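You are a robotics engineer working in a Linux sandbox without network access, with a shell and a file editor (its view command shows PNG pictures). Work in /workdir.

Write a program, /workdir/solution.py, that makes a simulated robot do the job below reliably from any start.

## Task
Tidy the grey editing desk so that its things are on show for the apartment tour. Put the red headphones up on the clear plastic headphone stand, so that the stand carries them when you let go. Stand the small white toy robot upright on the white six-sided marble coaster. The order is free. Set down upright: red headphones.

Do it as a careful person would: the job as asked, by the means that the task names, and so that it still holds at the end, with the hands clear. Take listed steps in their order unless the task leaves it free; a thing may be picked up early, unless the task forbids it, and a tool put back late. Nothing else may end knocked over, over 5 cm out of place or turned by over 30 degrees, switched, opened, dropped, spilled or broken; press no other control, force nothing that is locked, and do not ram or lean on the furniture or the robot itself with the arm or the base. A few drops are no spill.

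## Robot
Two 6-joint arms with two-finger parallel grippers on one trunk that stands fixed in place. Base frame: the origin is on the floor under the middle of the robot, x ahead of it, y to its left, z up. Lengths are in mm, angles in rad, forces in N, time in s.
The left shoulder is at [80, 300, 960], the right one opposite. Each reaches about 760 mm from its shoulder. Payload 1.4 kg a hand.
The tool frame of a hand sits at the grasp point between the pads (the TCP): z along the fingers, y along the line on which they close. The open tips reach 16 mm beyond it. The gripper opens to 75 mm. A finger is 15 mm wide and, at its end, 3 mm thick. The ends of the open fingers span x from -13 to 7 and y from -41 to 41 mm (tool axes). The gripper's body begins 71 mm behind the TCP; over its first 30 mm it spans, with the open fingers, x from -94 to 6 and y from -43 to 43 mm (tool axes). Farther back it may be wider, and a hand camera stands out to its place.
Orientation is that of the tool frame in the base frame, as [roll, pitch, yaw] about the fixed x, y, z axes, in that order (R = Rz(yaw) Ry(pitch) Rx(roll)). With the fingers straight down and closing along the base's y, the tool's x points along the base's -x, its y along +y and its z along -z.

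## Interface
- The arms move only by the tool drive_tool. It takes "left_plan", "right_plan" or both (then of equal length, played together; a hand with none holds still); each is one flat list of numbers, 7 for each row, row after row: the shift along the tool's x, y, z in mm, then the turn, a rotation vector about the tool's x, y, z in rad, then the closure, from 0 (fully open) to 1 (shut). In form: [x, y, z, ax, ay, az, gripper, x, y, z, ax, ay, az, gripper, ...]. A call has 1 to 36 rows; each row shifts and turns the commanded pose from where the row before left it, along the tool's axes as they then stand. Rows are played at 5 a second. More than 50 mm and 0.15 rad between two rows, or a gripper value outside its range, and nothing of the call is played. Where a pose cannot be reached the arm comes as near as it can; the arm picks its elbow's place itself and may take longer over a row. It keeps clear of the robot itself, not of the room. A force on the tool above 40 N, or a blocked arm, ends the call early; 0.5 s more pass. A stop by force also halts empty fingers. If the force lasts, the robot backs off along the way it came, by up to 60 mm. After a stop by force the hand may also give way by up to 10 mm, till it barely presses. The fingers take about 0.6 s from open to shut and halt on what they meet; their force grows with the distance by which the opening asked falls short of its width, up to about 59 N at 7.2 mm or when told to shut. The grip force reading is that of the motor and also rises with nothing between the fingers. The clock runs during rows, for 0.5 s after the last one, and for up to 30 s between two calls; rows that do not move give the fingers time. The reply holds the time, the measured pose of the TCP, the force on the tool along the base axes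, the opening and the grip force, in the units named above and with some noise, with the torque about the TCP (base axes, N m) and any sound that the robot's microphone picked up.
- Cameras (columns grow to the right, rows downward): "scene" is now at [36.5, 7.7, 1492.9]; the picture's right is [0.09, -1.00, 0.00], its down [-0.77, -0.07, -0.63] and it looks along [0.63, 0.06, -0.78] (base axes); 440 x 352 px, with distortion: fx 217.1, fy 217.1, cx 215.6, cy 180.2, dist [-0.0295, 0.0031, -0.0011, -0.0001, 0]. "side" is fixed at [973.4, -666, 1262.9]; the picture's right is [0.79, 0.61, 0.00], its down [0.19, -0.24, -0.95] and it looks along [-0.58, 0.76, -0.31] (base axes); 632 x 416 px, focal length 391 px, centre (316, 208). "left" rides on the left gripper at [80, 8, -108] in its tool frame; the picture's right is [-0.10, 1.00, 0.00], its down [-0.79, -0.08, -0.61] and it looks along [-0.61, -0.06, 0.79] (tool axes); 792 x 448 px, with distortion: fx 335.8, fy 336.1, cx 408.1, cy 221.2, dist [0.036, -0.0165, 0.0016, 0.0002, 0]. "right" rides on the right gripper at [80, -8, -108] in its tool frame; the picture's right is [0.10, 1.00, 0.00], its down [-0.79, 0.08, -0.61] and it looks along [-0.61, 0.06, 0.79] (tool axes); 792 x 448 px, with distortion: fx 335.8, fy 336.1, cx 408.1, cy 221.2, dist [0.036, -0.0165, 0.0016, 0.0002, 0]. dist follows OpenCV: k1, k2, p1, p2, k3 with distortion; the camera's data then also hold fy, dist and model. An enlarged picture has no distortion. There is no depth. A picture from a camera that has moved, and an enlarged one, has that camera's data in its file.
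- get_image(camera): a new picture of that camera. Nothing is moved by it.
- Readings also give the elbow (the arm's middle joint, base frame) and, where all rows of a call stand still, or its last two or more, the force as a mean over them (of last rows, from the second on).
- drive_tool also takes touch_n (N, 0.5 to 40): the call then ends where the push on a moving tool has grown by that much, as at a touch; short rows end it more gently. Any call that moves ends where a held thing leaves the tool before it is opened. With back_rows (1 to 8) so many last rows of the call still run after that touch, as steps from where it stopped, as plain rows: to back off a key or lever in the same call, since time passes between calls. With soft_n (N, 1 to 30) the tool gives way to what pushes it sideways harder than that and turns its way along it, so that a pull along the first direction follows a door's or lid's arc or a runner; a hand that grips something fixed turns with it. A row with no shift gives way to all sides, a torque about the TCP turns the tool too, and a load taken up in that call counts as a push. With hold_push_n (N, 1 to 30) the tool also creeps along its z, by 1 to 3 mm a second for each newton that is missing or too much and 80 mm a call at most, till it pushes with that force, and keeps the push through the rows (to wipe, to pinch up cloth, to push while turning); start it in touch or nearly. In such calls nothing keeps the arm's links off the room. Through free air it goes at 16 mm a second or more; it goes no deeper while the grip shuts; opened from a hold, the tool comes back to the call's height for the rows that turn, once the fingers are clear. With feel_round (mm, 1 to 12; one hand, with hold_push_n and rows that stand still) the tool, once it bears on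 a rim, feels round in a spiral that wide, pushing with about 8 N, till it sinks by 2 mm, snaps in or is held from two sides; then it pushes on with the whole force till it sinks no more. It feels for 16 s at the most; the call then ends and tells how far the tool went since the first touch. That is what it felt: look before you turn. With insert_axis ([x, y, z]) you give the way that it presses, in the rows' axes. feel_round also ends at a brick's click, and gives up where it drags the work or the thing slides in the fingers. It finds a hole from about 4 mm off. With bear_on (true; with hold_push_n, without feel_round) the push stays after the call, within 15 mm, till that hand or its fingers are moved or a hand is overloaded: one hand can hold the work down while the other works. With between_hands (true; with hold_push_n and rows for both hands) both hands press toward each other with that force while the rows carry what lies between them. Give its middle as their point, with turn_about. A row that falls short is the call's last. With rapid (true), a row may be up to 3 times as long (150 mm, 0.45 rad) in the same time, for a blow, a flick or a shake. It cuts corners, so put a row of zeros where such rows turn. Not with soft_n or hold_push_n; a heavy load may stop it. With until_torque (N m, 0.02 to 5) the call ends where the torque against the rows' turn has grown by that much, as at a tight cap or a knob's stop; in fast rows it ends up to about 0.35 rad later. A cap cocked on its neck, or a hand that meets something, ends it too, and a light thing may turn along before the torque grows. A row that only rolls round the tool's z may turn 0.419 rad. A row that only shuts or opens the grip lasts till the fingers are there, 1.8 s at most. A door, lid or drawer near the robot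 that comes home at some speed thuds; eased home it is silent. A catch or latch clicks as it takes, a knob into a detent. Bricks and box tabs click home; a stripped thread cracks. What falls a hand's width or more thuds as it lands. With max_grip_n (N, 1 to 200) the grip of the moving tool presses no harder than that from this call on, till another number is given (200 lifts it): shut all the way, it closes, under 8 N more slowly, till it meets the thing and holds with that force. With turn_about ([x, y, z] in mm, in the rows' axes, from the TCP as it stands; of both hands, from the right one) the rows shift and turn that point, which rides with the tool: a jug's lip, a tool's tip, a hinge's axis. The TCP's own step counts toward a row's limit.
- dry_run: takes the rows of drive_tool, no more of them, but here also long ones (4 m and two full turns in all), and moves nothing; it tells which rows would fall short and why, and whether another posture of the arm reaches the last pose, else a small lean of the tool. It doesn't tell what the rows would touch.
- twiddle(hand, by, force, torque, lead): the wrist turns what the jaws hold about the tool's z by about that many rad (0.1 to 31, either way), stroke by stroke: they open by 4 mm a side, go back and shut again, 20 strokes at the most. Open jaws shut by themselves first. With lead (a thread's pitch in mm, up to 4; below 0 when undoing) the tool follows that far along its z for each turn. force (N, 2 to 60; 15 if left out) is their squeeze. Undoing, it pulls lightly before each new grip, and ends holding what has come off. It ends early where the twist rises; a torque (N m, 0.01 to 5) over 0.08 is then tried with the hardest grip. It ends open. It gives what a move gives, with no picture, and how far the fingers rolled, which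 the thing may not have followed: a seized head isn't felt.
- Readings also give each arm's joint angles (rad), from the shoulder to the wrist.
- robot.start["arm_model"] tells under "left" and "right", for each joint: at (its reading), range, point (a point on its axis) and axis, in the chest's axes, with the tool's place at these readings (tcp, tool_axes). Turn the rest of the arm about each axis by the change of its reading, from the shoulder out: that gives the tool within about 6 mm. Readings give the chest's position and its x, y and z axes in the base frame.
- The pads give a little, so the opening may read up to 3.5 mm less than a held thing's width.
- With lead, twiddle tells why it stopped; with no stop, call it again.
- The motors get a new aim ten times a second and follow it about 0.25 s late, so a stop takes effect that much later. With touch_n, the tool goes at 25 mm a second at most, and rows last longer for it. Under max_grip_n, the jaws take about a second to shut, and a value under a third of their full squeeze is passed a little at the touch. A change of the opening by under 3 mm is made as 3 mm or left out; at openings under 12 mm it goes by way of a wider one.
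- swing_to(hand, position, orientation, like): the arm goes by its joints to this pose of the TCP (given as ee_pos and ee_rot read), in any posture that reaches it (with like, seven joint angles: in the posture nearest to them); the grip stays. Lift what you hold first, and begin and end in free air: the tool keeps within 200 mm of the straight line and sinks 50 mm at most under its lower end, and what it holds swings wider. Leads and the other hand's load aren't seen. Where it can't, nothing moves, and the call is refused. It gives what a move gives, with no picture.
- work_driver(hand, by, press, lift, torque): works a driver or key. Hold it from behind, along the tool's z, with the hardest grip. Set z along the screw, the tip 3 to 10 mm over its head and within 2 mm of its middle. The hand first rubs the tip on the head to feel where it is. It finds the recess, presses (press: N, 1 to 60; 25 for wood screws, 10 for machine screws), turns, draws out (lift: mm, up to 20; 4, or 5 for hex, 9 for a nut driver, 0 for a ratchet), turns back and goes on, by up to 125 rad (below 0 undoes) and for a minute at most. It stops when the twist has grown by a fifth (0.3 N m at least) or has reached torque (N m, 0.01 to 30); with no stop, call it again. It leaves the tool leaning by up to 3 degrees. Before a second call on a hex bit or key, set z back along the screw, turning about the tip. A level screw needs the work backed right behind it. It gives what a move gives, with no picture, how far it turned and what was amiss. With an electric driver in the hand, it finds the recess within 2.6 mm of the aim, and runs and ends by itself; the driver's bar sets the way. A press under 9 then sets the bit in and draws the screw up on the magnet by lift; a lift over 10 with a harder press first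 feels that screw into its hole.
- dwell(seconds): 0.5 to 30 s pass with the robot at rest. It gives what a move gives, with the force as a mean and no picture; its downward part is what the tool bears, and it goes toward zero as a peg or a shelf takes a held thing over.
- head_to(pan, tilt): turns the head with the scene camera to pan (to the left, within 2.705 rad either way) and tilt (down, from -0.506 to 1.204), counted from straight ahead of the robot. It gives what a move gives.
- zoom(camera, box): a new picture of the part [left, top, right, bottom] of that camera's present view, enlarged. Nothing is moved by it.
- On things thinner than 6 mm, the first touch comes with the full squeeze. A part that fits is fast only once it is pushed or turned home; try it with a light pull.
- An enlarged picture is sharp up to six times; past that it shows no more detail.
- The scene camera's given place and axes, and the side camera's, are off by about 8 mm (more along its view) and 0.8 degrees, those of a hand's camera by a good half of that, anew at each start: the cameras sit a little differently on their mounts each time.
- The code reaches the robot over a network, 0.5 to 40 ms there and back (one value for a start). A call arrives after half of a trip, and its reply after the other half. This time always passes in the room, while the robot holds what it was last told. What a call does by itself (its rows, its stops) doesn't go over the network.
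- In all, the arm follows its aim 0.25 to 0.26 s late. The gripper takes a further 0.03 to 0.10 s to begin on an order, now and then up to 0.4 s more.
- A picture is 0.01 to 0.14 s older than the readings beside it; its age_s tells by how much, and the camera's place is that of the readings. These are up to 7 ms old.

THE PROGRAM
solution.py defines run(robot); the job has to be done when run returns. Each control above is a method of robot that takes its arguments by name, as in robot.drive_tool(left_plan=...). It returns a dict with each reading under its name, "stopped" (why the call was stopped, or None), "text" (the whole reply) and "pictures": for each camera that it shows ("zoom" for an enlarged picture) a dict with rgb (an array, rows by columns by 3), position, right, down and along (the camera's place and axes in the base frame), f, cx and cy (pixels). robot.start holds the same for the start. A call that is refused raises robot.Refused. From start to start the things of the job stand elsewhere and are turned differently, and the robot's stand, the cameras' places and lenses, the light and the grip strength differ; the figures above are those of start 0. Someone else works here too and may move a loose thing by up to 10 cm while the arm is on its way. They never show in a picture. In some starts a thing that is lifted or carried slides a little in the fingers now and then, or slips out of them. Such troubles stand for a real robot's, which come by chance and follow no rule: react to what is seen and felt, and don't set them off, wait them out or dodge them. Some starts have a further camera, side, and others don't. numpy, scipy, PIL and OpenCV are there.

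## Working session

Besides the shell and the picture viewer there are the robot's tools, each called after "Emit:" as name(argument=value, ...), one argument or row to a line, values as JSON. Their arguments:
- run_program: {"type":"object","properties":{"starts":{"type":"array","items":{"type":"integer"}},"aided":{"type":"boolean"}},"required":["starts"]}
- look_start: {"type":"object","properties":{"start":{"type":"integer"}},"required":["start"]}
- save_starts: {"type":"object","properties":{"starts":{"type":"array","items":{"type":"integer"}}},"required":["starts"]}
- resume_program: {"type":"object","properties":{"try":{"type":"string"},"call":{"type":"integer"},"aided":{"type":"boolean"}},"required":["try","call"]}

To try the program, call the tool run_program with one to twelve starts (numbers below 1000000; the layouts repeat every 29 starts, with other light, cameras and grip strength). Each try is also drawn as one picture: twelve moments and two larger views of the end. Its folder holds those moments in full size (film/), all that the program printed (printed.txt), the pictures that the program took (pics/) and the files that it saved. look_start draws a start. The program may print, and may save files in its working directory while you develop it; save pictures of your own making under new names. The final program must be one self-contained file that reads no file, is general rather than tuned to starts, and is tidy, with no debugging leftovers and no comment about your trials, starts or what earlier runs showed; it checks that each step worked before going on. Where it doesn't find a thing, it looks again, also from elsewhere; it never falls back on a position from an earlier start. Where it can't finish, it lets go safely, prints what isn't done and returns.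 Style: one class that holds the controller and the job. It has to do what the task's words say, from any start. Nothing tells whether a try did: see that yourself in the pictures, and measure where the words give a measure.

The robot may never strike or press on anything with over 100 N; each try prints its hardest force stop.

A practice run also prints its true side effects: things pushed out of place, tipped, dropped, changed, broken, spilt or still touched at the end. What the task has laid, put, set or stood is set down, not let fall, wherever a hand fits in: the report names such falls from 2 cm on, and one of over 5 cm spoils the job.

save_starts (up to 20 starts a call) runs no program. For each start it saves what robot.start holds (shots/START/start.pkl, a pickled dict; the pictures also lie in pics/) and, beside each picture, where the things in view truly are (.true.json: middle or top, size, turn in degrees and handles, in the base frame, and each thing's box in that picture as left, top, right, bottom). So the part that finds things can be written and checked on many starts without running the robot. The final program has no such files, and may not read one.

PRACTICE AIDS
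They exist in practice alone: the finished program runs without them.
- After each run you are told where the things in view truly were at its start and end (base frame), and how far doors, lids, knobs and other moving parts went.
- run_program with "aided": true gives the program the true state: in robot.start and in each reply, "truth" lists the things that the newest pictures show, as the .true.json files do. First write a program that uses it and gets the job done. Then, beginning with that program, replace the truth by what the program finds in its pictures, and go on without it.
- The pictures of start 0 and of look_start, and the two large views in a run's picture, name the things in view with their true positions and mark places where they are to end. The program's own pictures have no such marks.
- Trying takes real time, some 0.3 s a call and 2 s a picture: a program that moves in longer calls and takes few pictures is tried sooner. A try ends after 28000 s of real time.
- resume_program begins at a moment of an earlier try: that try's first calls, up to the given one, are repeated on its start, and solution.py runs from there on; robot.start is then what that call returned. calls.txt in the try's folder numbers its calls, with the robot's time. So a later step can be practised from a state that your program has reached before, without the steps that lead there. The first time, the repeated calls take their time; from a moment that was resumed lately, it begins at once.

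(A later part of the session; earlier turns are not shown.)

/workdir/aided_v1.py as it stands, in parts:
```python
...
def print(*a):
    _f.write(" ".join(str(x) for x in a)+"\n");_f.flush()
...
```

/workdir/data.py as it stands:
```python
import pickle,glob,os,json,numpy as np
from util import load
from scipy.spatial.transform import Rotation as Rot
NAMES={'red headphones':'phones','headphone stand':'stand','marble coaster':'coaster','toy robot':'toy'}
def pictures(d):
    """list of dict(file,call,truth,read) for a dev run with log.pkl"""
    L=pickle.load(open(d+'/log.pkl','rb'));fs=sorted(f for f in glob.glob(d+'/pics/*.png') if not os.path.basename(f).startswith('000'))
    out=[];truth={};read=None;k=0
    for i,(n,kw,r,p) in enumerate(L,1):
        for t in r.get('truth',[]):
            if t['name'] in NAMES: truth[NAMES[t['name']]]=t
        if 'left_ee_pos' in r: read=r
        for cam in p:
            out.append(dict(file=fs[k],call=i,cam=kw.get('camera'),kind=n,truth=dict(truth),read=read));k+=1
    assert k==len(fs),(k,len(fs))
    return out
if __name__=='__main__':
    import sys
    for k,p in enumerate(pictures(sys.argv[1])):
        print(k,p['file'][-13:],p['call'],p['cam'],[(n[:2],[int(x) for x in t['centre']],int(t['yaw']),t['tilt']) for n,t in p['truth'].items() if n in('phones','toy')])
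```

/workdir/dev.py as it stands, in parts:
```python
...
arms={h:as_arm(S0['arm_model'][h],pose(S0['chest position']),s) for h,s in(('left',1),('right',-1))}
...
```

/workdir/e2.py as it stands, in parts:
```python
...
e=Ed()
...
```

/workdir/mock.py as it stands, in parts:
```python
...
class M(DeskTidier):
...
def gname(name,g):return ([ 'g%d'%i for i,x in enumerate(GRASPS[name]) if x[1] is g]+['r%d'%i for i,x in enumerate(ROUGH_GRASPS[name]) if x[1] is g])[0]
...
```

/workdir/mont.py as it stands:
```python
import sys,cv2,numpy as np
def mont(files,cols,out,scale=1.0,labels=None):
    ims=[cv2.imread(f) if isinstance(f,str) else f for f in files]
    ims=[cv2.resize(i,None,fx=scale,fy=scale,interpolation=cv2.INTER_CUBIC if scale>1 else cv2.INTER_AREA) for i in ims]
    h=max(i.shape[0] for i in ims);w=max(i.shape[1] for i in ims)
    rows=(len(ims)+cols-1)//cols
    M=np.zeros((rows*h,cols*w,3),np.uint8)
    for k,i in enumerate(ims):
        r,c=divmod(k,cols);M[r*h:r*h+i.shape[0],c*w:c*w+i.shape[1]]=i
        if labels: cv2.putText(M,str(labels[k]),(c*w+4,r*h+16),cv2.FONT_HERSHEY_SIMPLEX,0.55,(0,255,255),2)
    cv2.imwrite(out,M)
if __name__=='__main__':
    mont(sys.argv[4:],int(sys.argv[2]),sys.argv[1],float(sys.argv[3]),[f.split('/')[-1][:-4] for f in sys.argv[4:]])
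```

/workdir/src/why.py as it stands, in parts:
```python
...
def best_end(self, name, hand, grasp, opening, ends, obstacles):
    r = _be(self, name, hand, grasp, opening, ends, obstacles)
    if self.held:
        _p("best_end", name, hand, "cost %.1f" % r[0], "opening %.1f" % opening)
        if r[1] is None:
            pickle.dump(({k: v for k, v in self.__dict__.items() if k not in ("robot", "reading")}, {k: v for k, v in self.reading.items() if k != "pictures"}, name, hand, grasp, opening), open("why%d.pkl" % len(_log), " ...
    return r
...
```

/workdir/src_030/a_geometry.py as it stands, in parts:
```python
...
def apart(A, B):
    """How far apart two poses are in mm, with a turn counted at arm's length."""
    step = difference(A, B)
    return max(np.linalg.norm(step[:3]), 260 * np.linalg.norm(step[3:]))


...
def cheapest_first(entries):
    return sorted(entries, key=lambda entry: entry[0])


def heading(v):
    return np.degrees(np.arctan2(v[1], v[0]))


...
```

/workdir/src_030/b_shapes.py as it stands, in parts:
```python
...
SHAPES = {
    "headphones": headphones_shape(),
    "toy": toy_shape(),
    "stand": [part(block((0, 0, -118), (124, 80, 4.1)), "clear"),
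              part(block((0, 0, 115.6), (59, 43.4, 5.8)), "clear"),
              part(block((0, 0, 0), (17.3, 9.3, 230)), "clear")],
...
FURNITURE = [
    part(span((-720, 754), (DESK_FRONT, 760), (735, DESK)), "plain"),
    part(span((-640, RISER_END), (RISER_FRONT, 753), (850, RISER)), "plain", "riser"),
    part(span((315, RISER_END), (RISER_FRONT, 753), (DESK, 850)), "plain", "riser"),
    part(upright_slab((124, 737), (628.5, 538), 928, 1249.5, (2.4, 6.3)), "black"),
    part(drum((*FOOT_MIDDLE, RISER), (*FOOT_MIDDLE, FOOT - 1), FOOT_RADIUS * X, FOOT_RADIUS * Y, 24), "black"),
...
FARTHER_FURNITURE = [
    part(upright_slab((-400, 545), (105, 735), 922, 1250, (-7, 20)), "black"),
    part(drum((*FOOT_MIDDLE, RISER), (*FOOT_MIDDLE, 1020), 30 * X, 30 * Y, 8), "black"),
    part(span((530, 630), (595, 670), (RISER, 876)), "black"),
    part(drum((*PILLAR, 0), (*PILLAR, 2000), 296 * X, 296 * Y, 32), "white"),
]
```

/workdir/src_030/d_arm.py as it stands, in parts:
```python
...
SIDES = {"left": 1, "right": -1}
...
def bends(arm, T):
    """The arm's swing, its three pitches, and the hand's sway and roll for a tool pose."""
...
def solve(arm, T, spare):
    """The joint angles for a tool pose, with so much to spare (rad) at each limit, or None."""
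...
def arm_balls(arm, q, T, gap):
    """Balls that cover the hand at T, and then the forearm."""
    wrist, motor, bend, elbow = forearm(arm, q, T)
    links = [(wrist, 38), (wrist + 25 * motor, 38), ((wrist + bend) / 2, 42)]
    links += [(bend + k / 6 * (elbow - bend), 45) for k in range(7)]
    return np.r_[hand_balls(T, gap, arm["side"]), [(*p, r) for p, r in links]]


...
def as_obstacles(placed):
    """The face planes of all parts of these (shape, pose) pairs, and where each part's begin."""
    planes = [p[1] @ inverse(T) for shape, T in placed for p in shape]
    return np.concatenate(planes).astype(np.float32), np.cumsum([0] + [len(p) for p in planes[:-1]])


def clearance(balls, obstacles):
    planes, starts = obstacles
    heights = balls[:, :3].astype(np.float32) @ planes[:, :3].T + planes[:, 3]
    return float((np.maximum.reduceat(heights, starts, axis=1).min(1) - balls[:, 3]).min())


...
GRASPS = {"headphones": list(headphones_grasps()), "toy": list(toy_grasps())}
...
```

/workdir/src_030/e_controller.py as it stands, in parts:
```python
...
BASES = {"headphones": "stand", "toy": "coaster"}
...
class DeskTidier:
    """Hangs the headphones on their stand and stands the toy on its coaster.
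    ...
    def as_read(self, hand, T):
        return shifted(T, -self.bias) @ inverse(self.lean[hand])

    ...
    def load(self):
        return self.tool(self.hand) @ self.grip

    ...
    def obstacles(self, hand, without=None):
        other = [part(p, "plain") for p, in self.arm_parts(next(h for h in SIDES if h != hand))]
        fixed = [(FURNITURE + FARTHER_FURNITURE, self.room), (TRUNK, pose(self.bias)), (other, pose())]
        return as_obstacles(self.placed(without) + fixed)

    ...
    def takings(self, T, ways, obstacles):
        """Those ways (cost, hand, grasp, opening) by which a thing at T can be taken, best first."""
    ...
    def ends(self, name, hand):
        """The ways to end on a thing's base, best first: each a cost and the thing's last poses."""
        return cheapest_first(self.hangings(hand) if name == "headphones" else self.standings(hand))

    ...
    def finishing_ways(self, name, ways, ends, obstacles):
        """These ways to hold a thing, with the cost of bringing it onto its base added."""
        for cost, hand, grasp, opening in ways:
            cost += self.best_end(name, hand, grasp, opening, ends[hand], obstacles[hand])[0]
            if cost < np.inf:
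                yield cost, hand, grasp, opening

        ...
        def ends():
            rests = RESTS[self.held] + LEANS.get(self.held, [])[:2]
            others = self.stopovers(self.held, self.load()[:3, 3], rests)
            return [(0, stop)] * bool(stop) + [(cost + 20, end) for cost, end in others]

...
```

```bash
cd /workdir && cat > why2.py <<'P'
from dev import *
import sys
for f in sys.argv[1:]:
    d,rd,name,hand,grasp,opening=pickle.load(open(f,'rb'))
    m=DeskTidier.__new__(DeskTidier);m.__dict__.update(d);m.reading=rd
    i,G=min(enumerate(GRASPS[name]),key=lambda g:apart(g[1][1],grasp));print(f,'g',i,G[1][:3,3],G[1][:3,2].round(2),'stand yaw',heading(m.things['stand'][:3,0]))
    parts=[('stand%d'%k,[p],m.things['stand']) for k,p in enumerate(SHAPES['stand'])]+[('F%d'%k,[p],m.room) for k,p in enumerate(FURNITURE+FARTHER_FURNITURE)]
    for g in (grasp,G[1]):
      for cost,poses in [e for e in m.ends(name,hand) if e[1][2][2,3]-e[1][-1][2,3]<30][:13:2]:
        s='  yaw %d c%.1f'%(heading(poses[0][:3,0]),cost)
        for T in (poses[2]@g,poses[-1]@g):
            q=solve(m.arms[hand],m.as_read(hand,T),0)
            balls=arm_balls(m.arms[hand],q,T,opening)
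            s+=' | %.0f %s ball %d'%min((clearance(b[None],as_obstacles([(sh,P)])),n,k) for k,b in enumerate(balls) for n,sh,P in parts)
        print(s)
      print()
P
python why2.py runs/032_start429/why30.pkl; sed -n '168,172p;212,246p' runs/032_start425/dev.txt | grep -E "drive|XX|->" | cut -c1-200 | tail -22
```

```text
runs/032_start429/why30.pkl g 7 [-69.   0.  75.] [ 0. -1.  0.] stand yaw 46.98722075121565
  yaw 84 c0.0 | 1 stand1 ball 4 | 1 stand1 ball 4
  yaw 90 c0.2 | -0 stand1 ball 2 | 1 stand1 ball 4
  yaw 96 c1.0 | -3 stand1 ball 2 | 0 stand1 ball 4
  yaw 102 c2.2 | -2 stand1 ball 2 | -1 stand1 ball 4
  yaw 84 c3.3 | 1 stand1 ball 4 | -4 stand1 ball 8
  yaw 78 c3.6 | 0 stand1 ball 4 | -7 stand1 ball 8
  yaw 90 c3.6 | -0 stand1 ball 2 | -1 stand1 ball 8

  yaw 84 c0.0 | 1 stand1 ball 4 | 1 stand1 ball 8
  yaw 90 c0.2 | 0 stand1 ball 4 | 0 stand1 ball 4
  yaw 96 c1.0 | -1 stand1 ball 4 | -1 stand1 ball 4
  yaw 102 c2.2 | -3 stand1 ball 4 | -1 stand1 ball 4
  yaw 84 c3.3 | 1 stand1 ball 4 | -5 stand1 ball 8
  yaw 78 c3.6 | 1 stand1 ball 4 | -8 stand1 ball 8
  yaw 90 c3.6 | 0 stand1 ball 4 | -4 stand1 ball 8

 64 -> False off [ 15.  285.7  96.3]
 64 -> left g4 stop None
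 81   drive left 5 t=81 [611.  -63.6 883.4] F [-5.5, 3.1, 2.2] gap 52.7 load [616.6 -65.6 857.7] yaw -111 tilt 3.0 TRUE [612. -70. 852.] yaw -111 tilt 1 
 83     -> True coaster [ 696.5 -141.7  765.5] yaw -2 tilt 0.3 TRUE [ 694. -150.  765.] yaw 177 tilt 0
 83   -> 13.8
 84   drive left 5 t=84 [ 678.5 -131.3  884.2] F [-9.9, 6.7, 1.6] gap 52.0 load [ 682.8 -134.3  857.7] yaw -129 tilt 1.8 TRUE [ 679. -137.  854.] yaw -129 tilt 5 
 86     -> True coaster [ 696.  -141.5  766. ] yaw -2 tilt 0.4 TRUE [ 694. -150.  765.] yaw 177 tilt 0
 86   -> 6.7
 86 -> [ 682.6 -132.2  859.7] yaw -130 tilt 5.0 > [ 682.6 -132.2  819.7] yaw -130 tilt 5.0
 87   drive left 4 t=86 [ 679.6 -130.   873.5] F [1.3, -1.1, 1.6] gap 52.0 load [ 684.4 -132.7  846.1] yaw -130 tilt 5.6 TRUE [ 680. -137.  837.] yaw -132 tilt 10 
 88   drive left 1 t=87 [ 677.9 -128.7  863.1] F [5.1, -4.4, -1.0] gap 52.0 load [ 682.2 -131.5  835.7] yaw -130 tilt 5.0 TRUE [ 678. -136.  826.] yaw -132 tilt 10 
 90     -> True coaster [ 696.4 -141.7  765.4] yaw -2 tilt 0.4 TRUE [ 694. -150.  765.] yaw 177 tilt 0
 90   -> 3.0
 91     drive left 1 t=88 [ 678.3 -128.8  862.4] F [-8.2, 4.6, 3.1] gap 52.0 load [ 681.8 -131.1  831.4] yaw -130 tilt 6.4 TRUE [ 679. -136.  826.] yaw -132 tilt 10 
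 92     drive left 1 t=89 [ 679.7 -129.7  864. ] F [-2.0, 1.0, 2.7] gap 52.0 load [ 683.6 -132.2  833. ] yaw -130 tilt 7.1 TRUE [ 680. -137.  828.] yaw -132 tilt 11 
 93     drive left 1 t=90 [ 680.1 -130.3  865.9] F [-0.5, 0.4, 4.3] gap 52.0 load [ 684.5 -133.2  835. ] yaw -130 tilt 8.2 TRUE [ 681. -138.  830.] yaw -132 tilt 12 
 94     drive left 1 t=91 [ 680.  -130.8  867.9] F [3.9, -2.5, 3.7] gap 52.0 load [ 684.8 -133.9  837.1] yaw -130 tilt 9.2 TRUE [ 682. -138.  832.] yaw -132 tilt 13 
 95     drive left 1 t=91 [ 680.7 -130.5  869.5] F [4.4, -4.0, 2.3] gap 52.0 load [ 685.8 -133.9  838.8] yaw -130 tilt 10.0 TRUE [ 683. -138.  834.] yaw -132 tilt 14 
 96     drive left 1 t=92 [ 681.2 -130.4  870.7] F [-0.4, -1.3, 6.2] gap 52.0 load [ 686.6 -134.   840.1] yaw -130 tilt 10.7 TRUE [ 683. -139.  836.] yaw -132 tilt 14 
 96   XX lower the left hand has met something
 96 XX set_down the left hand has met something
```

```bash
cd /workdir && export OMP_NUM_THREADS=1 OPENBLAS_NUM_THREADS=1 && cat > marg.py <<'P'
from mock import *
for n in range(29):
    m=M(n);s='%2d'%n
    for name in BASES:
        T=m.things[name];ob={h:m.obstacles(h,name) for h in SIDES};ends={h:m.ends(name,h) for h in SIDES}
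        sq=[(c,h,g,o) for c,g,o in GRASPS[name] for h in SIDES];tk=m.takings(T,sq,ob)
        pl=cheapest_first(itertools.islice(m.finishing_ways(name,tk,ends,ob),8))
        s+=' |'
        for c,h,g,o in pl[:2 if name=='headphones' else 1]:
            ce,e=m.best_end(name,h,g,o,ends[h],ob[h])
            fr=min(min(clearance(b[:6],ob[h])+6,clearance(b[6:],ob[h])) for P in e for b in [arm_balls(m.arms[h],solve(m.arms[h],P@g,0),P@g,o)])
            s+=' %s %-3s %4.1f (end %4.1f elbow %.2f free %2d)'%(h[0],gname(name,g),c,ce,min(bends(m.arms[h],P@g)[2] for P in e),fr)
        if name=='headphones':m.things[name]=e[-1]
    print(s)
P
python marg.py
```

```text
 0 | r g0   4.4 (end  1.7 elbow 1.82 free 12) r g1  10.9 (end  6.0 elbow 1.66 free 10) | l g4   4.5 (end  3.2 elbow 0.60 free 19)
 1 | r g0   4.0 (end  0.8 elbow 1.70 free 16) l g12 20.5 (end 14.9 elbow 0.30 free 17) | l g0   0.6 (end  0.5 elbow 1.16 free 42)
 2 | r g3   2.4 (end  2.1 elbow 1.21 free 14) r g10  5.2 (end  1.5 elbow 1.21 free 12) | l g0   0.7 (end  0.6 elbow 0.74 free 31)
 3 | r g3   1.3 (end  0.9 elbow 0.89 free 16) r g0   4.5 (end  1.0 elbow 0.88 free 17) | l g4   3.2 (end  1.9 elbow 0.46 free 19)
 4 | r g0   4.3 (end  1.0 elbow 1.66 free 17) | l g0   0.4 (end  0.3 elbow 0.78 free 42)
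 5 | r g3   1.3 (end  0.9 elbow 0.90 free 27) r g10  4.9 (end  1.3 elbow 0.83 free 14) | l g2   0.9 (end  0.4 elbow 0.75 free 30)
 6 | r g0   7.4 (end  4.6 elbow 1.40 free 17) r g10  8.7 (end  5.1 elbow 1.44 free 11) | l g0   0.3 (end  0.2 elbow 0.71 free 35)
 7 | r g3   2.8 (end  2.5 elbow 1.23 free 18) r g0   4.9 (end  2.2 elbow 1.18 free 16) | l g0   0.5 (end  0.4 elbow 1.04 free 42)
 8 | r g0   4.7 (end  2.0 elbow 1.77 free 18) r g1   7.7 (end  2.8 elbow 1.60 free 11) | l g0   0.4 (end  0.3 elbow 0.97 free 42)
 9 | r g3   5.0 (end  4.6 elbow 1.19 free 22) r g10  6.4 (end  2.8 elbow 1.44 free  8) | l g0   0.5 (end  0.4 elbow 0.95 free 42)
10 | r g3   3.3 (end  3.0 elbow 1.16 free 24) r g0   6.7 (end  4.0 elbow 1.13 free 15) | l g0   0.5 (end  0.4 elbow 1.18 free 42)
11 | r g3   2.7 (end  2.4 elbow 1.21 free 12) r g0   4.9 (end  1.7 elbow 1.25 free 12) | l g0   0.5 (end  0.4 elbow 0.76 free 42)
12 | r g3   2.2 (end  1.9 elbow 1.09 free 29) r g0   4.2 (end  1.5 elbow 1.11 free 19) | l g0   0.5 (end  0.4 elbow 1.02 free 42)
13 | r g0   4.0 (end  1.2 elbow 1.46 free 15) r g10  5.7 (end  2.1 elbow 1.48 free 10) | l g0   0.4 (end  0.3 elbow 0.79 free 42)
14 | r g0   6.0 (end  3.2 elbow 1.85 free 17) r g1   8.6 (end  3.7 elbow 1.68 free 11) | l g2   3.7 (end  3.2 elbow 0.54 free 17)
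15 | r g3   4.4 (end  4.0 elbow 1.20 free 13) r g0   5.4 (end  2.2 elbow 1.24 free 16) | l g0   0.6 (end  0.5 elbow 0.58 free 42)
16 | r g3   3.1 (end  2.8 elbow 1.00 free 23) r g0   4.8 (end  2.1 elbow 0.97 free 21) | l g0   0.4 (end  0.3 elbow 0.96 free 31)
17 | r g3   2.4 (end  2.0 elbow 1.13 free 10) r g0   5.1 (end  1.7 elbow 1.14 free 11) | l g0   0.8 (end  0.7 elbow 0.59 free 42)
18 | r g0   5.7 (end  2.9 elbow 1.43 free 18) r g10  6.7 (end  3.1 elbow 1.48 free  9) | l g0   0.5 (end  0.4 elbow 1.02 free 42)
19 | r g3   2.3 (end  2.0 elbow 1.11 free 20) r g10  6.0 (end  2.3 elbow 1.18 free  8) | l g4  12.7 (end 11.4 elbow 0.37 free  8)
20 | r g3   1.2 (end  0.8 elbow 0.86 free 17) r g0   5.1 (end  1.6 elbow 0.79 free 14) | l g4   4.2 (end  2.9 elbow 0.51 free 19)
21 | r g10  5.5 (end  1.9 elbow 1.45 free 12) r g0   6.3 (end  2.9 elbow 1.43 free  9) | l g0   0.4 (end  0.3 elbow 0.82 free 42)
22 | r g3   3.0 (end  2.7 elbow 1.22 free 16) r g0   5.6 (end  1.3 elbow 1.18 free 14) | l g4   2.6 (end  1.3 elbow 0.52 free 19)
23 | r g0   5.8 (end  2.5 elbow 1.34 free 17) r g10  6.3 (end  2.7 elbow 1.43 free 11) | l g0   0.6 (end  0.5 elbow 0.76 free 27)
24 | r g3   3.5 (end  3.2 elbow 1.19 free 25) r g10  6.0 (end  2.3 elbow 1.35 free 10) | l g0   0.4 (end  0.3 elbow 0.70 free 37)
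25 | r g3   2.1 (end  1.8 elbow 0.61 free 20) r g10  7.5 (end  3.8 elbow 0.79 free 11) | l g0   0.6 (end  0.4 elbow 0.63 free 42)
26 | r g0   3.6 (end  0.9 elbow 1.70 free 15) r g1   7.6 (end  2.7 elbow 1.51 free 11) | l g0   0.4 (end  0.3 elbow 0.74 free 42)
27 | r g3  14.3 (end 14.0 elbow 0.53 free 10) r g12 18.0 (end 12.6 elbow 0.47 free  7) | l g0   0.4 (end  0.3 elbow 0.86 free 42)
28 | r g3   3.2 (end  2.9 elbow 0.75 free 20) r g0   8.0 (end  5.2 elbow 0.69 free 12) | l g0   0.4 (end  0.3 elbow 0.73 free 42)
```

```bash
cd /workdir && ls && cat build.sh && ls src && wc -l src/*.py solution_030_clean.txt && diff -r src src_030
```

```text
__pycache__
aided_v1.py
build.sh
bundle.py
d.sh
data.py
dev.py
e1.py
e2.py
ed.py
fingers.pkl
kin.py
lay.py
marg.py
mc.py
mc2.py
mc3.py
mc4.py
mc_none.txt
mock.py
mont.py
phones.pkl
pics
room.pkl
runs
shapes_dev.py
shots
show.py
solution.py
solution_030_clean.txt
src
src_015
src_019
src_024
src_027
src_029
src_030
st1.py
st2.py
st3.py
st4.py
st5.py
st6.py
st7.py
st8.py
stand.pkl
start0
summ.py
summ2.py
t1.py
t10.py
t11.py
t12.py
t13.py
t14.py
t15.py
t16.py
t17.py
t18.py
t19.py
t2.py
t20.py
t21.py
t22.py
t3.py
t4.py
t5.py
t6.py
t7.py
t8.py
t9.py
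tl.py
toy.pkl
u1.py
u2.py
u3.py
u4.py
util.py
v
why.py
why2.py
wide.py
#!/bin/bash
# build.sh [dev]
cd /workdir
python - "$1" <<'P'
import sys,glob
t=[open(f).read().strip('\n') for f in sorted(glob.glob('src/[a-e]_*.py'))]
s=open('src/head.txt').read()+t[0]+'\n\n\n'+'\n\n\n'.join(t[1:])+'\n'
if sys.argv[1]: s+='\n\n'+open('src/z_dev.py').read()
if sys.argv[1] not in('','dev'): s+='\n\n'+open('src/%s.py'%sys.argv[1]).read()
open('solution.py','w').write(s)
P
python -m py_compile solution.py && wc -l solution.py
a_geometry.py
b_shapes.py
blind.py
body.py
c_vision.py
d_arm.py
droptest.py
e_controller.py
forcecup.py
head.txt
inject.py
inject2.py
moved.py
why.py
z_dev.py
   128 src/a_geometry.py
    90 src/b_shapes.py
     6 src/blind.py
    15 src/body.py
   210 src/c_vision.py
   203 src/d_arm.py
     8 src/droptest.py
   796 src/e_controller.py
    15 src/forcecup.py
    23 src/inject.py
    27 src/inject2.py
    36 src/moved.py
     9 src/why.py
    57 src/z_dev.py
  1440 solution_030_clean.txt
  3063 total
Only in src: why.py
```

```bash
cd /workdir && cat src/head.txt src/e_controller.py | head -430
```

```text
"""Hangs the red headphones on the clear stand and stands the toy robot on the marble coaster.

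Things are found by fitting the edges of simple shapes to the camera pictures. Grasps and routes are
planned with the arms' kinematics, and each step is checked by sight or feel before the next begins.
Lengths are in mm."""
# ---------------------------------------------------------------- the job
BASES = {"headphones": "stand", "toy": "coaster"}
SQUEEZE = {"headphones": 200, "toy": 30}
RELEASE_GAP = {"headphones": 56, "toy": OPEN}
FACES = {"headphones": [pose()], "toy": [pose(), pose(axes=turn(Z, 180))]}    # turns that look much alike
HEAD_TURNS = [(-0.1, 0.85), (0.15, 0.8), (-0.3, 0.95)]
PARKS = {"left": pose((330, 330, 980), pointing(5, 60)), "right": pose((335, -295, 970), pointing(0, 60))}
LOOKOUTS = {"right": pose((380, -220, 1030), pointing(40, 70)), "left": pose((350, 150, 1040), pointing(0, 70))}
HUNG = 25       # the middle of the hung headphones above that of the stand
STOOD = 53.5    # the middle of the standing toy above that of the coaster
LIFTS = 28, 55, 85    # the heights at which the band may pass over the stand's plate
CROWN, SLOT = 95 * Z, -95 * Z    # on the headphones: under the band's top, and between the cups
# Points on or under each thing that the head camera should see at the end, and how much that counts.
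WATCHED = {"headphones": (SURFACES["headphones"], 12), "toy": (ring(-STOOD * Z, 54 * X, 54 * Y, 24), 4)}
FIRM, LOOSE, IN_HAND = (20, 20, 2, 1.5, 1.5, 10), (15, 15, 10, 8, 8, 10), (6, 6, 6, 4, 4, 4)
FAINT, SEEN, PLAIN = 0.4, 0.55, 0.7    # shares of its edges by which a thing is likely, seen, beyond doubt
SEEN_CLOSE_UP = {"headphones": 0.35, "toy": 0.45}
SLIPPED = "the load slipped out of the fingers"


class DeskTidier:
    """Hangs the headphones on their stand and stands the toy on its coaster.

    All poses are in the frame of the head camera, levelled by the furniture. A step that does not
    work out raises RuntimeError; the job then gets its hands clear, looks again and starts anew."""

    def __init__(self, robot):
        self.robot, self.reading = robot, robot.start
        chest = pose(robot.start["chest position"], np.array(robot.start["chest axes"]).T)
        self.arms = {hand: as_arm(robot.start["arm_model"][hand], chest, side) for hand, side in SIDES.items()}
        self.aim = {hand: self.read(hand) for hand in SIDES}
        self.closure = dict.fromkeys(SIDES, 0.0)
        self.lean = {hand: pose() for hand in SIDES}
        self.bias = np.zeros(3)
        self.mounts = {camera: (pose(), 0.0) for camera in ("scene", *SIDES)}
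        self.scene = self.room = None
        self.things = {}
        self.hand = self.held = self.grip = None
        self.is_base_seen = False
        self.meant, self.mishaps = pose(), []

    # ------------------------------------------------------------ readings

    def call(self, control, **arguments):
        try:
            reply = getattr(self.robot, control)(**arguments)
        except self.robot.Refused as refusal:
            raise RuntimeError(f"{control} was refused: {refusal}") from refusal
        if "left_ee_pos" in reply:
            self.reading = reply
        return reply

    def read(self, hand):
        axes = Rotation.from_euler("xyz", self.reading[hand + "_ee_rot"]).as_matrix()
        return pose(self.reading[hand + "_ee_pos"], axes)

    def as_seen(self, hand, T):
        """A pose as the motors read it, put right by what the cameras have shown."""
        return shifted(T @ self.lean[hand], self.bias)

    def tool(self, hand):
        return self.as_seen(hand, self.read(hand))

    def as_read(self, hand, T):
        return shifted(T, -self.bias) @ inverse(self.lean[hand])

    def joints(self, hand):
        return np.array(self.reading[hand + "_joint angles"])[JOINTS]

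    def gap(self, hand):
        return self.reading[hand + "_finger_gap"]

    def load(self):
        return self.tool(self.hand) @ self.grip

    def check_hold(self):
        if self.held and (self.gap(self.hand) < 4 or "left the tool" in self.reading["text"]):
            self.held = None
            raise RuntimeError(SLIPPED)

    def arm_parts(self, hand):
        return arm_shape(self.arms[hand], self.joints(hand), self.tool(hand), self.gap(hand))

    # ------------------------------------------------------------ moving

    def drive(self, hand, poses, relax=False, **options):
        """Plays a row for each pose. The command keeps the lead over the soft arm that it has now;
        with relax, that lead fades out."""
        aims, lead = [self.aim[hand]], difference(self.aim[hand], self.read(hand))
        for k, T in enumerate(poses):
            aim = moved(self.as_read(hand, T), lead * (max(0, 0.75 - k / 4) if relax else 1))
            aims += path_through([aims[-1], within_reach(self.arms[hand], aim)], spacing=38)[1:]
        steps = [difference(inverse(A) @ B, pose()) for A, B in zip(aims, aims[1:])]
        for first in range(0, len(steps), 36):
            rows = [float(v) for step in steps[first:first + 36] for v in (*step, self.closure[hand])]
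            reply = self.call("drive_tool", **{hand + "_plan": rows}, **options)
            short = re.search(r"out of reach.*?row (\d+)", reply["text"])
            played = int(short[1]) if short else len(rows) // 7
            self.aim[hand] = self.read(hand) if reply["stopped"] else aims[first + played]
            self.check_hold()
            if reply["stopped"] or played < len(rows) // 7:
                raise RuntimeError(f"the {hand} arm was stopped: {reply['stopped'] or 'out of reach'}")
            if np.linalg.norm(reply[hand + "_moment"]) > 1.2:
                raise RuntimeError(f"the {hand} hand has met something")

    def pivot(self):
        return pose(self.grip[:3, 3]) if self.held else pose()

    def glide(self, hand, goal, speed=15, relax=False):
        self.drive(hand, paced(path_through([self.tool(hand), goal], self.pivot()), speed), relax)

    def settle(self, hand, goal, tolerance, speed=15):
        """Goes straight to a pose and makes up for sag and friction. Gives the distance left."""
        for _ in range(4):
            self.glide(hand, goal, speed)
            left = np.linalg.norm(((self.tool(hand) - goal) @ self.pivot())[:3, 3])
            if left < tolerance:
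                break
        return left

    def set_fingers(self, hand, closure, **options):
        self.closure[hand] = closure
        self.drive(hand, [self.tool(hand)] * 4, **options)

    def placed(self, *without):
        return [(SHAPES[name], T) for name, T in self.things.items() if name not in without]

    def obstacles(self, hand, without=None):
        other = [part(p, "plain") for p, in self.arm_parts(next(h for h in SIDES if h != hand))]
        fixed = [(FURNITURE + FARTHER_FURNITURE, self.room), (TRUNK, pose(self.bias)), (other, pose())]
        return as_obstacles(self.placed(without) + fixed)

    def room_at(self, hand, T, obstacles):
        """How far the arm and its load keep from the obstacles; minus infinity if out of reach."""
        q = solve(self.arms[hand], self.as_read(hand, T), 0.02)
        if q is None:
            return -np.inf
        balls = arm_balls(self.arms[hand], q, T, self.gap(hand))
        if self.held:
            balls = np.r_[balls, surface_balls(self.held, T @ self.grip)]
        return clearance(balls, obstacles)

    def detours(self, hand, start, goal):
        """Lists of poses from start to goal, the short ones that keep a load low over the desk first."""
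        arm, chance, found = self.arms[hand], np.random.default_rng(0), []
        first, last = self.joints(hand), solve(arm, self.as_read(hand, goal), 0)
        for k in range(400):
            size, vias = 10 + k / 3, []
            for share in ((0.5,), (0.3, 0.7))[k % 2]:
                T = between(start, goal, share, self.pivot())
                if k % 4 > 1 and last is not None:
                    T = self.as_seen(hand, forward(arm, first + share * (last - first))[0])
                vias.append(moved(T, chance.normal(0, 1, 6) * size / (1, 1, 1, 350, 350, 350)))
            _, depth, height = apply(inverse(self.room), [(T @ self.pivot())[:3, 3] for T in vias]).T
            risk = height.max() / 2 + 2 * max(0, DESK_FRONT + 90 - depth.min())
            found.append((milestones([start, *vias, goal])[-1] + bool(self.held) * risk, [start, *vias, goal]))
        return [poses for _, poses in cheapest_first(found)]

    def route(self, hand, goal):
        """A free path to a pose. It may begin and end near things, as long as it draws away."""
        start, obstacles = self.tool(hand), self.obstacles(hand)
        first, last = (self.room_at(hand, T, obstacles) - 3 for T in (start, goal))

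        def is_free(poses, margin):
            if any(self.room_at(hand, T, obstacles) < min(margin, first, last) for T in poses[1:-1]):
                return False
            path = path_through(poses, self.pivot())
            along = milestones(path)
            needed = np.minimum(max(first, -10) + 0.2 * along, last + 0.2 * (along[-1] - along))
            return all(self.room_at(hand, path[k], obstacles) > min(margin, needed[k])
                       for k in sorted(range(1, len(path)), key=lambda k: k % 4))

        if last > -3 and is_free([start, goal], 25):
            return path_through([start, goal], self.pivot())
        for margin, poses in itertools.product((25, 12), self.detours(hand, start, goal) if last > -3 else ()):
            if is_free(poses, margin):
                return path_through(poses, self.pivot())
        raise RuntimeError(f"the {hand} arm finds no free way")

    def travel(self, hand, goal):
        self.drive(hand, paced(self.route(hand, goal), 32), relax=True)
        if apart(self.tool(hand), goal) > 45:
            self.aim[hand] = self.read(hand)
            raise RuntimeError(f"the {hand} arm did not arrive")

    # ------------------------------------------------------------ looking

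    def scene_view(self, points=None):
        """A view from the head without the arms, enlarged round these points if any are given."""
        if points is None:
            picture = self.call("get_image", camera="scene")["pictures"]["scene"]
        else:
            pixels, size = project(self.scene, pose(), points), np.array(self.scene["open"].shape[::-1])
            half = np.clip(np.ptp(pixels, axis=0) / 2 + 8, size / 12, size / 2)
            middle = np.clip((pixels.min(0) + pixels.max(0)) / 2, half, size - half)
            box = [int(v) for v in (*(middle - half), *(middle + half))]
            picture = self.call("zoom", camera="scene", box=box)["pictures"]["zoom"]
        view = as_view(picture)
        view["camera"] = view["camera"] @ self.mounts["scene"][0]
        for hand in SIDES:
            view = covered(view, self.arm_parts(hand), pose(), view["f"] / 80)
        return view

    def close_view(self, *placed):
        return self.scene_view(np.concatenate([apply(T, p[0]) for name, T in placed for p in SHAPES[name]]))

    def hand_view(self, hand):
        """A view from a hand. The open fingers in it show how the camera sits on its mount."""
        view = as_view(self.call("get_image", camera=hand)["pictures"][hand])
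        given = inverse(self.read(hand)) @ view["camera"]
        if self.gap(hand) > OPEN - 5:
            upper = dict(view, camera=given, open=view["open"] * (np.arange(len(view["open"])) < 320)[:, None])
            guesses = [(pose(z * Z), lattice(X, Y, 12, 1.5)) for z in (-6, -2, 2, 6)]
            fingers, score = search(fingers_shape(self.gap(hand)), upper, guesses, (4, 4, 4, 0.5, 0.5, 0.5), 3)
            if score > max(0.5, self.mounts[hand][1]):
                self.mounts[hand] = inverse(given) @ inverse(fingers) @ given, score
        view["camera"] = self.tool(hand) @ given @ self.mounts[hand][0]
        return covered(view, gripper_shape(self.gap(hand)), self.tool(hand), 5)

    def find_room(self):
        """Finds the desk and the monitor on it, and levels the head camera by them."""
        guesses = [(pose(axes=turn(Z, a)), lattice(X, Y, 180, 8)) for a in np.arange(-63, -26, 1.5)]
        for pan, nod in HEAD_TURNS:
            self.call("head_to", pan=pan, tilt=nod)
            view = self.scene_view()
            found, score = search(FURNITURE, view, guesses, (30, 30, 12, 1, 1, 3), 1, 4, 500)
            if score > 0.5:
                self.room = pose((*found[:2, 3], 0), turn(Z, heading(found[:3, 0])))
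                self.scene = dict(view, camera=self.room @ inverse(found) @ view["camera"])
                self.mounts["scene"] = inverse(view["camera"]) @ self.scene["camera"], score
                return
        raise RuntimeError("the desk can't be made out")

    def grounded(self, name, points):
        """These points, put down on what lies under them."""
        x, y, _ = apply(inverse(self.room), points).T
        level = np.where((y > RISER_FRONT) & (x < RISER_END), RISER, DESK)
        level[np.hypot(x - FOOT_MIDDLE[0], y - FOOT_MIDDLE[1]) < FOOT_RADIUS] = FOOT
        if name == "toy" and "coaster" in self.things:
            level[np.linalg.norm(points[:, :2] - self.things["coaster"][:2, 3], axis=1) < 52] = DESK + 11
        return np.c_[points[:, :2], level]

    def rested(self, name, T):
        """The resting pose that is close to this pose, or None."""
        for axes, height, _ in RESTS[name]:
            up, place = T[:3, :3] @ axes[2], self.grounded(name, T[None, :3, 3])[0] + height * Z
            if up[2] > math.cos(math.radians(9)) and abs(place[2] - T[2, 3]) < 22:
                return pose(place, Rotation.from_rotvec(np.cross(up, Z)).as_matrix() @ T[:3, :3])
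        return None

    def without_others(self, view, name, near=None):
        """The view with the other things left out; if a place is given, only those in front of it."""
        placed = {**self.things, **({self.held: self.load()} if self.held else {})}
        eye = view["camera"][:3, 3]
        for other in set(BASES) & set(placed) - {name}:
            if near is None or np.linalg.norm(placed[other][:3, 3] - eye) < np.linalg.norm(near - eye) + 60:
                view = covered(view, SHAPES[other], placed[other], view["f"] / 250)
        return view

    def seek(self, name, view, patches):
        """Looks for a thing over some patches of spots, first in the likeliest ways to lie."""
        def guesses(rests):
            return [(pose(height * Z, turn(Z, yaw) @ axes), spots)
                    for axes, height, yaws in rests for yaw in yaws for spots in patches]

        rests = RESTS[name]
        rounds = [(guesses(rests[:1]), FIRM), (guesses(rests[1:]), FIRM)]
        if name == "headphones" and "stand" in self.things:
            hook = self.things["stand"][:3, 3] + HUNG * Z
            rounds.append(([(pose(hook, turn(Z, heading(hook) + yaw)), lattice(X, Y, 24, 4))
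                            for yaw in range(0, 181, 6)], LOOSE))
        if name in LEANS:
            rounds.append((guesses(rests[:1] + LEANS[name]), LOOSE))
        best = None, 0.0
        for tried, spread in rounds:
            T, score = search(SHAPES[name], view, tried, spread, count=70)
            if score > best[1] + 0.04 * (spread is LOOSE):
                best = T, score
            if best[1] > PLAIN:
                break
        return best

    def confirm(self, name, near, view=None):
        """Looks closely for a thing near a pose, and notes where it is if it's there."""
        view = self.without_others(view or self.close_view((name, near)), name, near[:3, 3])
        rested = self.rested(name, near)
        T, score = fit(SHAPES[name], *((near, view, LOOSE) if rested is None else (rested, view, FIRM)))
        if score < PLAIN or name == "toy":
            other = self.seek(name, view, [self.grounded(name, near[:3, 3] + lattice(X, Y, 24, 3))])
            if other[1] > score + 0.02:
                T, score = other
        if score > SEEN:
            self.things[name] = T
        return score > SEEN

    def outlooks(self):
        """Views of the desk: all of it, its parts, and then from the hands."""
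        for xs in ((100, DESK_END), (-60, 300), (200, 550), (450, DESK_END)):
            yield self.scene_view(apply(self.room, span(xs, (DESK_FRONT, 640), (DESK, RISER + 60))))
        for hand in () if self.held else LOOKOUTS:
            with contextlib.suppress(RuntimeError):
                self.travel(hand, self.as_seen(hand, LOOKOUTS[hand]))
                view = self.hand_view(hand)
                self.clear_hands()
                yield view

    def locate(self, name):
        """Finds a thing where it was last seen, or else anywhere on the desk."""
        if name in self.things and self.confirm(name, self.things[name]):
            return
        self.things.pop(name, None)
        grid = np.mgrid[-60:DESK_END:5, DESK_FRONT:700:5, 0:1].reshape(3, -1).T
        spots = self.grounded(name, apply(self.room, grid))
        for view in self.outlooks():
            shown = spots[in_sight(view, project(view, pose(), spots + 30 * Z))]
            T, score = self.seek(name, self.without_others(view, name), np.array_split(shown, 3))
            if score > FAINT and self.confirm(name, T):
                return
            if score > PLAIN:
                self.things[name] = T
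                return
        raise RuntimeError(f"the {name} can't be found")

    def sight(self, hand, name, doubt, trust):
        """Sees a thing from a hand, up to doubt (mm) from its known place. What it is off by goes to
        put the hand's pose right if it is less than trust. Tells whether that was so."""
        view, known = self.hand_view(hand), self.things[name]
        heights = range(-42, 43, 7) if doubt > 20 else (-5, 0, 5)
        guesses = [(shifted(turned(known @ face, Z, yaw, known[:3, 3]), z * Z), lattice(X, Y, doubt, 3))
                   for face in FACES[name] for yaw in (-14, -7, 0, 7, 14) for z in heights]
        T, score = search(SHAPES[name], view, guesses, (15, 15, 15, 4, 4, 6), 3, 10)
        if score < SEEN_CLOSE_UP[name] or abs(T[2, 3] - known[2, 3]) > heights[-1] + 15:
            raise RuntimeError(f"the hand's camera misses the {name}")
        stayed, in_hand = np.linalg.norm((T - known)[:2, 3]) < trust, inverse(self.tool(hand)) @ T
        rested = self.rested(name, pose((*(known if stayed else T)[:2, 3], known[2, 3]), T[:3, :3]))
        if rested is not None:
            lean = Rotation.from_matrix((inverse(self.read(hand)) @ rested @ inverse(in_hand))[:3, :3])
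            is_steady = rested[2, :3] @ RESTS[name][0][0][2] > 0.99
            if is_steady and lean.magnitude() < 0.16:
                self.lean[hand] = pose(axes=lean.as_matrix())
            self.bias += (rested - self.tool(hand) @ in_hand)[:3, 3] * (stayed, stayed, 1)
        self.things[name] = self.tool(hand) @ in_hand
        return stayed

    def check_grip(self, view):
        """Measures how the held thing has slid, swung or twisted in the fingers. Tells if it is seen."""
        tool, load = self.tool(self.hand), self.load()
        x, y, z, middle = tool[:3].T
        if self.held == "toy":
            view, factor, shifts = self.hand_view(self.hand), 4, lattice(x, z, 26, 2)
        else:
            factor, shifts = 2, lattice(*view["camera"][:3, :2].T, 32, 4)
        self.check_hold()
        swung = [turned(load, y, angle, middle) for angle in range(-48, 49, 6)]
        twisted = (turned(T, axis, angle, middle)
                   for T in swung[2:-2:2] for axis in (x, z) for angle in (-36, -24, -12, 12, 24, 36))
        best = fit(SHAPES[self.held], load, view, IN_HAND, 5)
        for poses in (swung, twisted):
            found = search(SHAPES[self.held], view, [(T, shifts) for T in poses], IN_HAND, factor)
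            best = found if found[1] > best[1] + 0.04 else best
            if best[1] > SEEN:
                break
        if best[1] > FAINT:
            self.grip = inverse(tool) @ best[0]
        return best[1] > FAINT

    def watch(self):
        """Looks again at the held thing and at its base. Gives how far either has shifted."""
        base = BASES[self.held]
        grip, stood = self.grip, self.things[base]
        view = self.close_view((base, stood), *[(self.held, self.load())] * (self.held == "headphones"))
        if not self.check_grip(view):
            raise RuntimeError(f"the {self.held} can't be made out in the hand")
        self.is_base_seen = self.confirm(base, stood, view)
        if not self.is_base_seen:
            view = self.without_others(view, base, stood[:3, 3])
            if in_sight(view, project(view, stood, outline(SHAPES[base], stood, view, 100)[0])).mean() > 0.45:
                raise RuntimeError(f"the {base} is gone from its place")
        return max(apart(grip, self.grip) / 2, np.linalg.norm((self.things[base] - stood)[:3, 3]))

    def hidden(self, points, hand, T, load=np.zeros((0, 4))):
        """The share of these points that an arm with its hand at T hides from the head camera."""
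        arm = self.arms[hand]
        balls = np.r_[arm_balls(arm, solve(arm, self.as_read(hand, T), 0), T, 30), load]
        return hidden_share(self.scene["camera"][:3, 3], points, balls)

    def look_for_base(self):
        """Takes the held thing out of the head camera's way, over the desk, and finds its base again."""
        hand, base, places = self.hand, BASES[self.held], []
        around, obstacles = self.things[base][:3, 3] + lattice(X, Y, 100, 25), self.obstacles(hand)
        for shift in lattice(X, Y, 360, 40):
            T = shifted(self.tool(hand), shift)
            load = surface_balls(self.held, T @ self.grip)
            if self.room_at(hand, T, obstacles) > 15:
                brink = max(0, DESK_FRONT + 40 - apply(inverse(self.room), load[:, :3])[:, 1].min())
                hidden = self.hidden(around, hand, T, load + (0, 0, 0, 10))
                places.append((np.linalg.norm(shift) + 4 * brink + 600 * hidden, T))
        if places:
            self.travel(hand, cheapest_first(places)[0][1])
        self.locate(base)

    # ------------------------------------------------------------ planning

    def reaches(self, hand, T):
        return solve(self.arms[hand], self.as_read(hand, T), 0.07) is not None

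    def effort(self, hand, poses, gaps, obstacles):
        """The cost of having the hand at these poses; infinite if one is out of reach or too tight."""
        if not all(self.reaches(hand, T) for T in poses):
            return np.inf
        arm, cost = self.arms[hand], 0
        for T, gap in zip(poses, gaps):
            q = solve(arm, self.as_read(hand, T), 0)
            balls = arm_balls(arm, q, T, gap)
            free = min(clearance(balls[:6], obstacles) + 6, clearance(balls[6:], obstacles))
            if free < 6:
                return np.inf
            cost = max(cost, strain(arm, self.as_read(hand, T), q) + 5 * max(0, 1 - free / 25) ** 2)
        return cost + 3 * sum(any(apart(T, mishap) < 30 for T in poses) for mishap in self.mishaps)

    def approach(self, hand, G):
        """The poses that lead to a grasp. The far ones lean toward the arm if it can't reach them."""
        left = turn(Z, heading(G[:3, 3] - self.arms[hand]["points"][0]))[:, 1]
        poses = []
        for place, leans in (((30, 0, -130), (0, 10, 20, 30)), ((0, 0, -70), (0, 8, 16)), ((0, 0, -38), (0,))):
```

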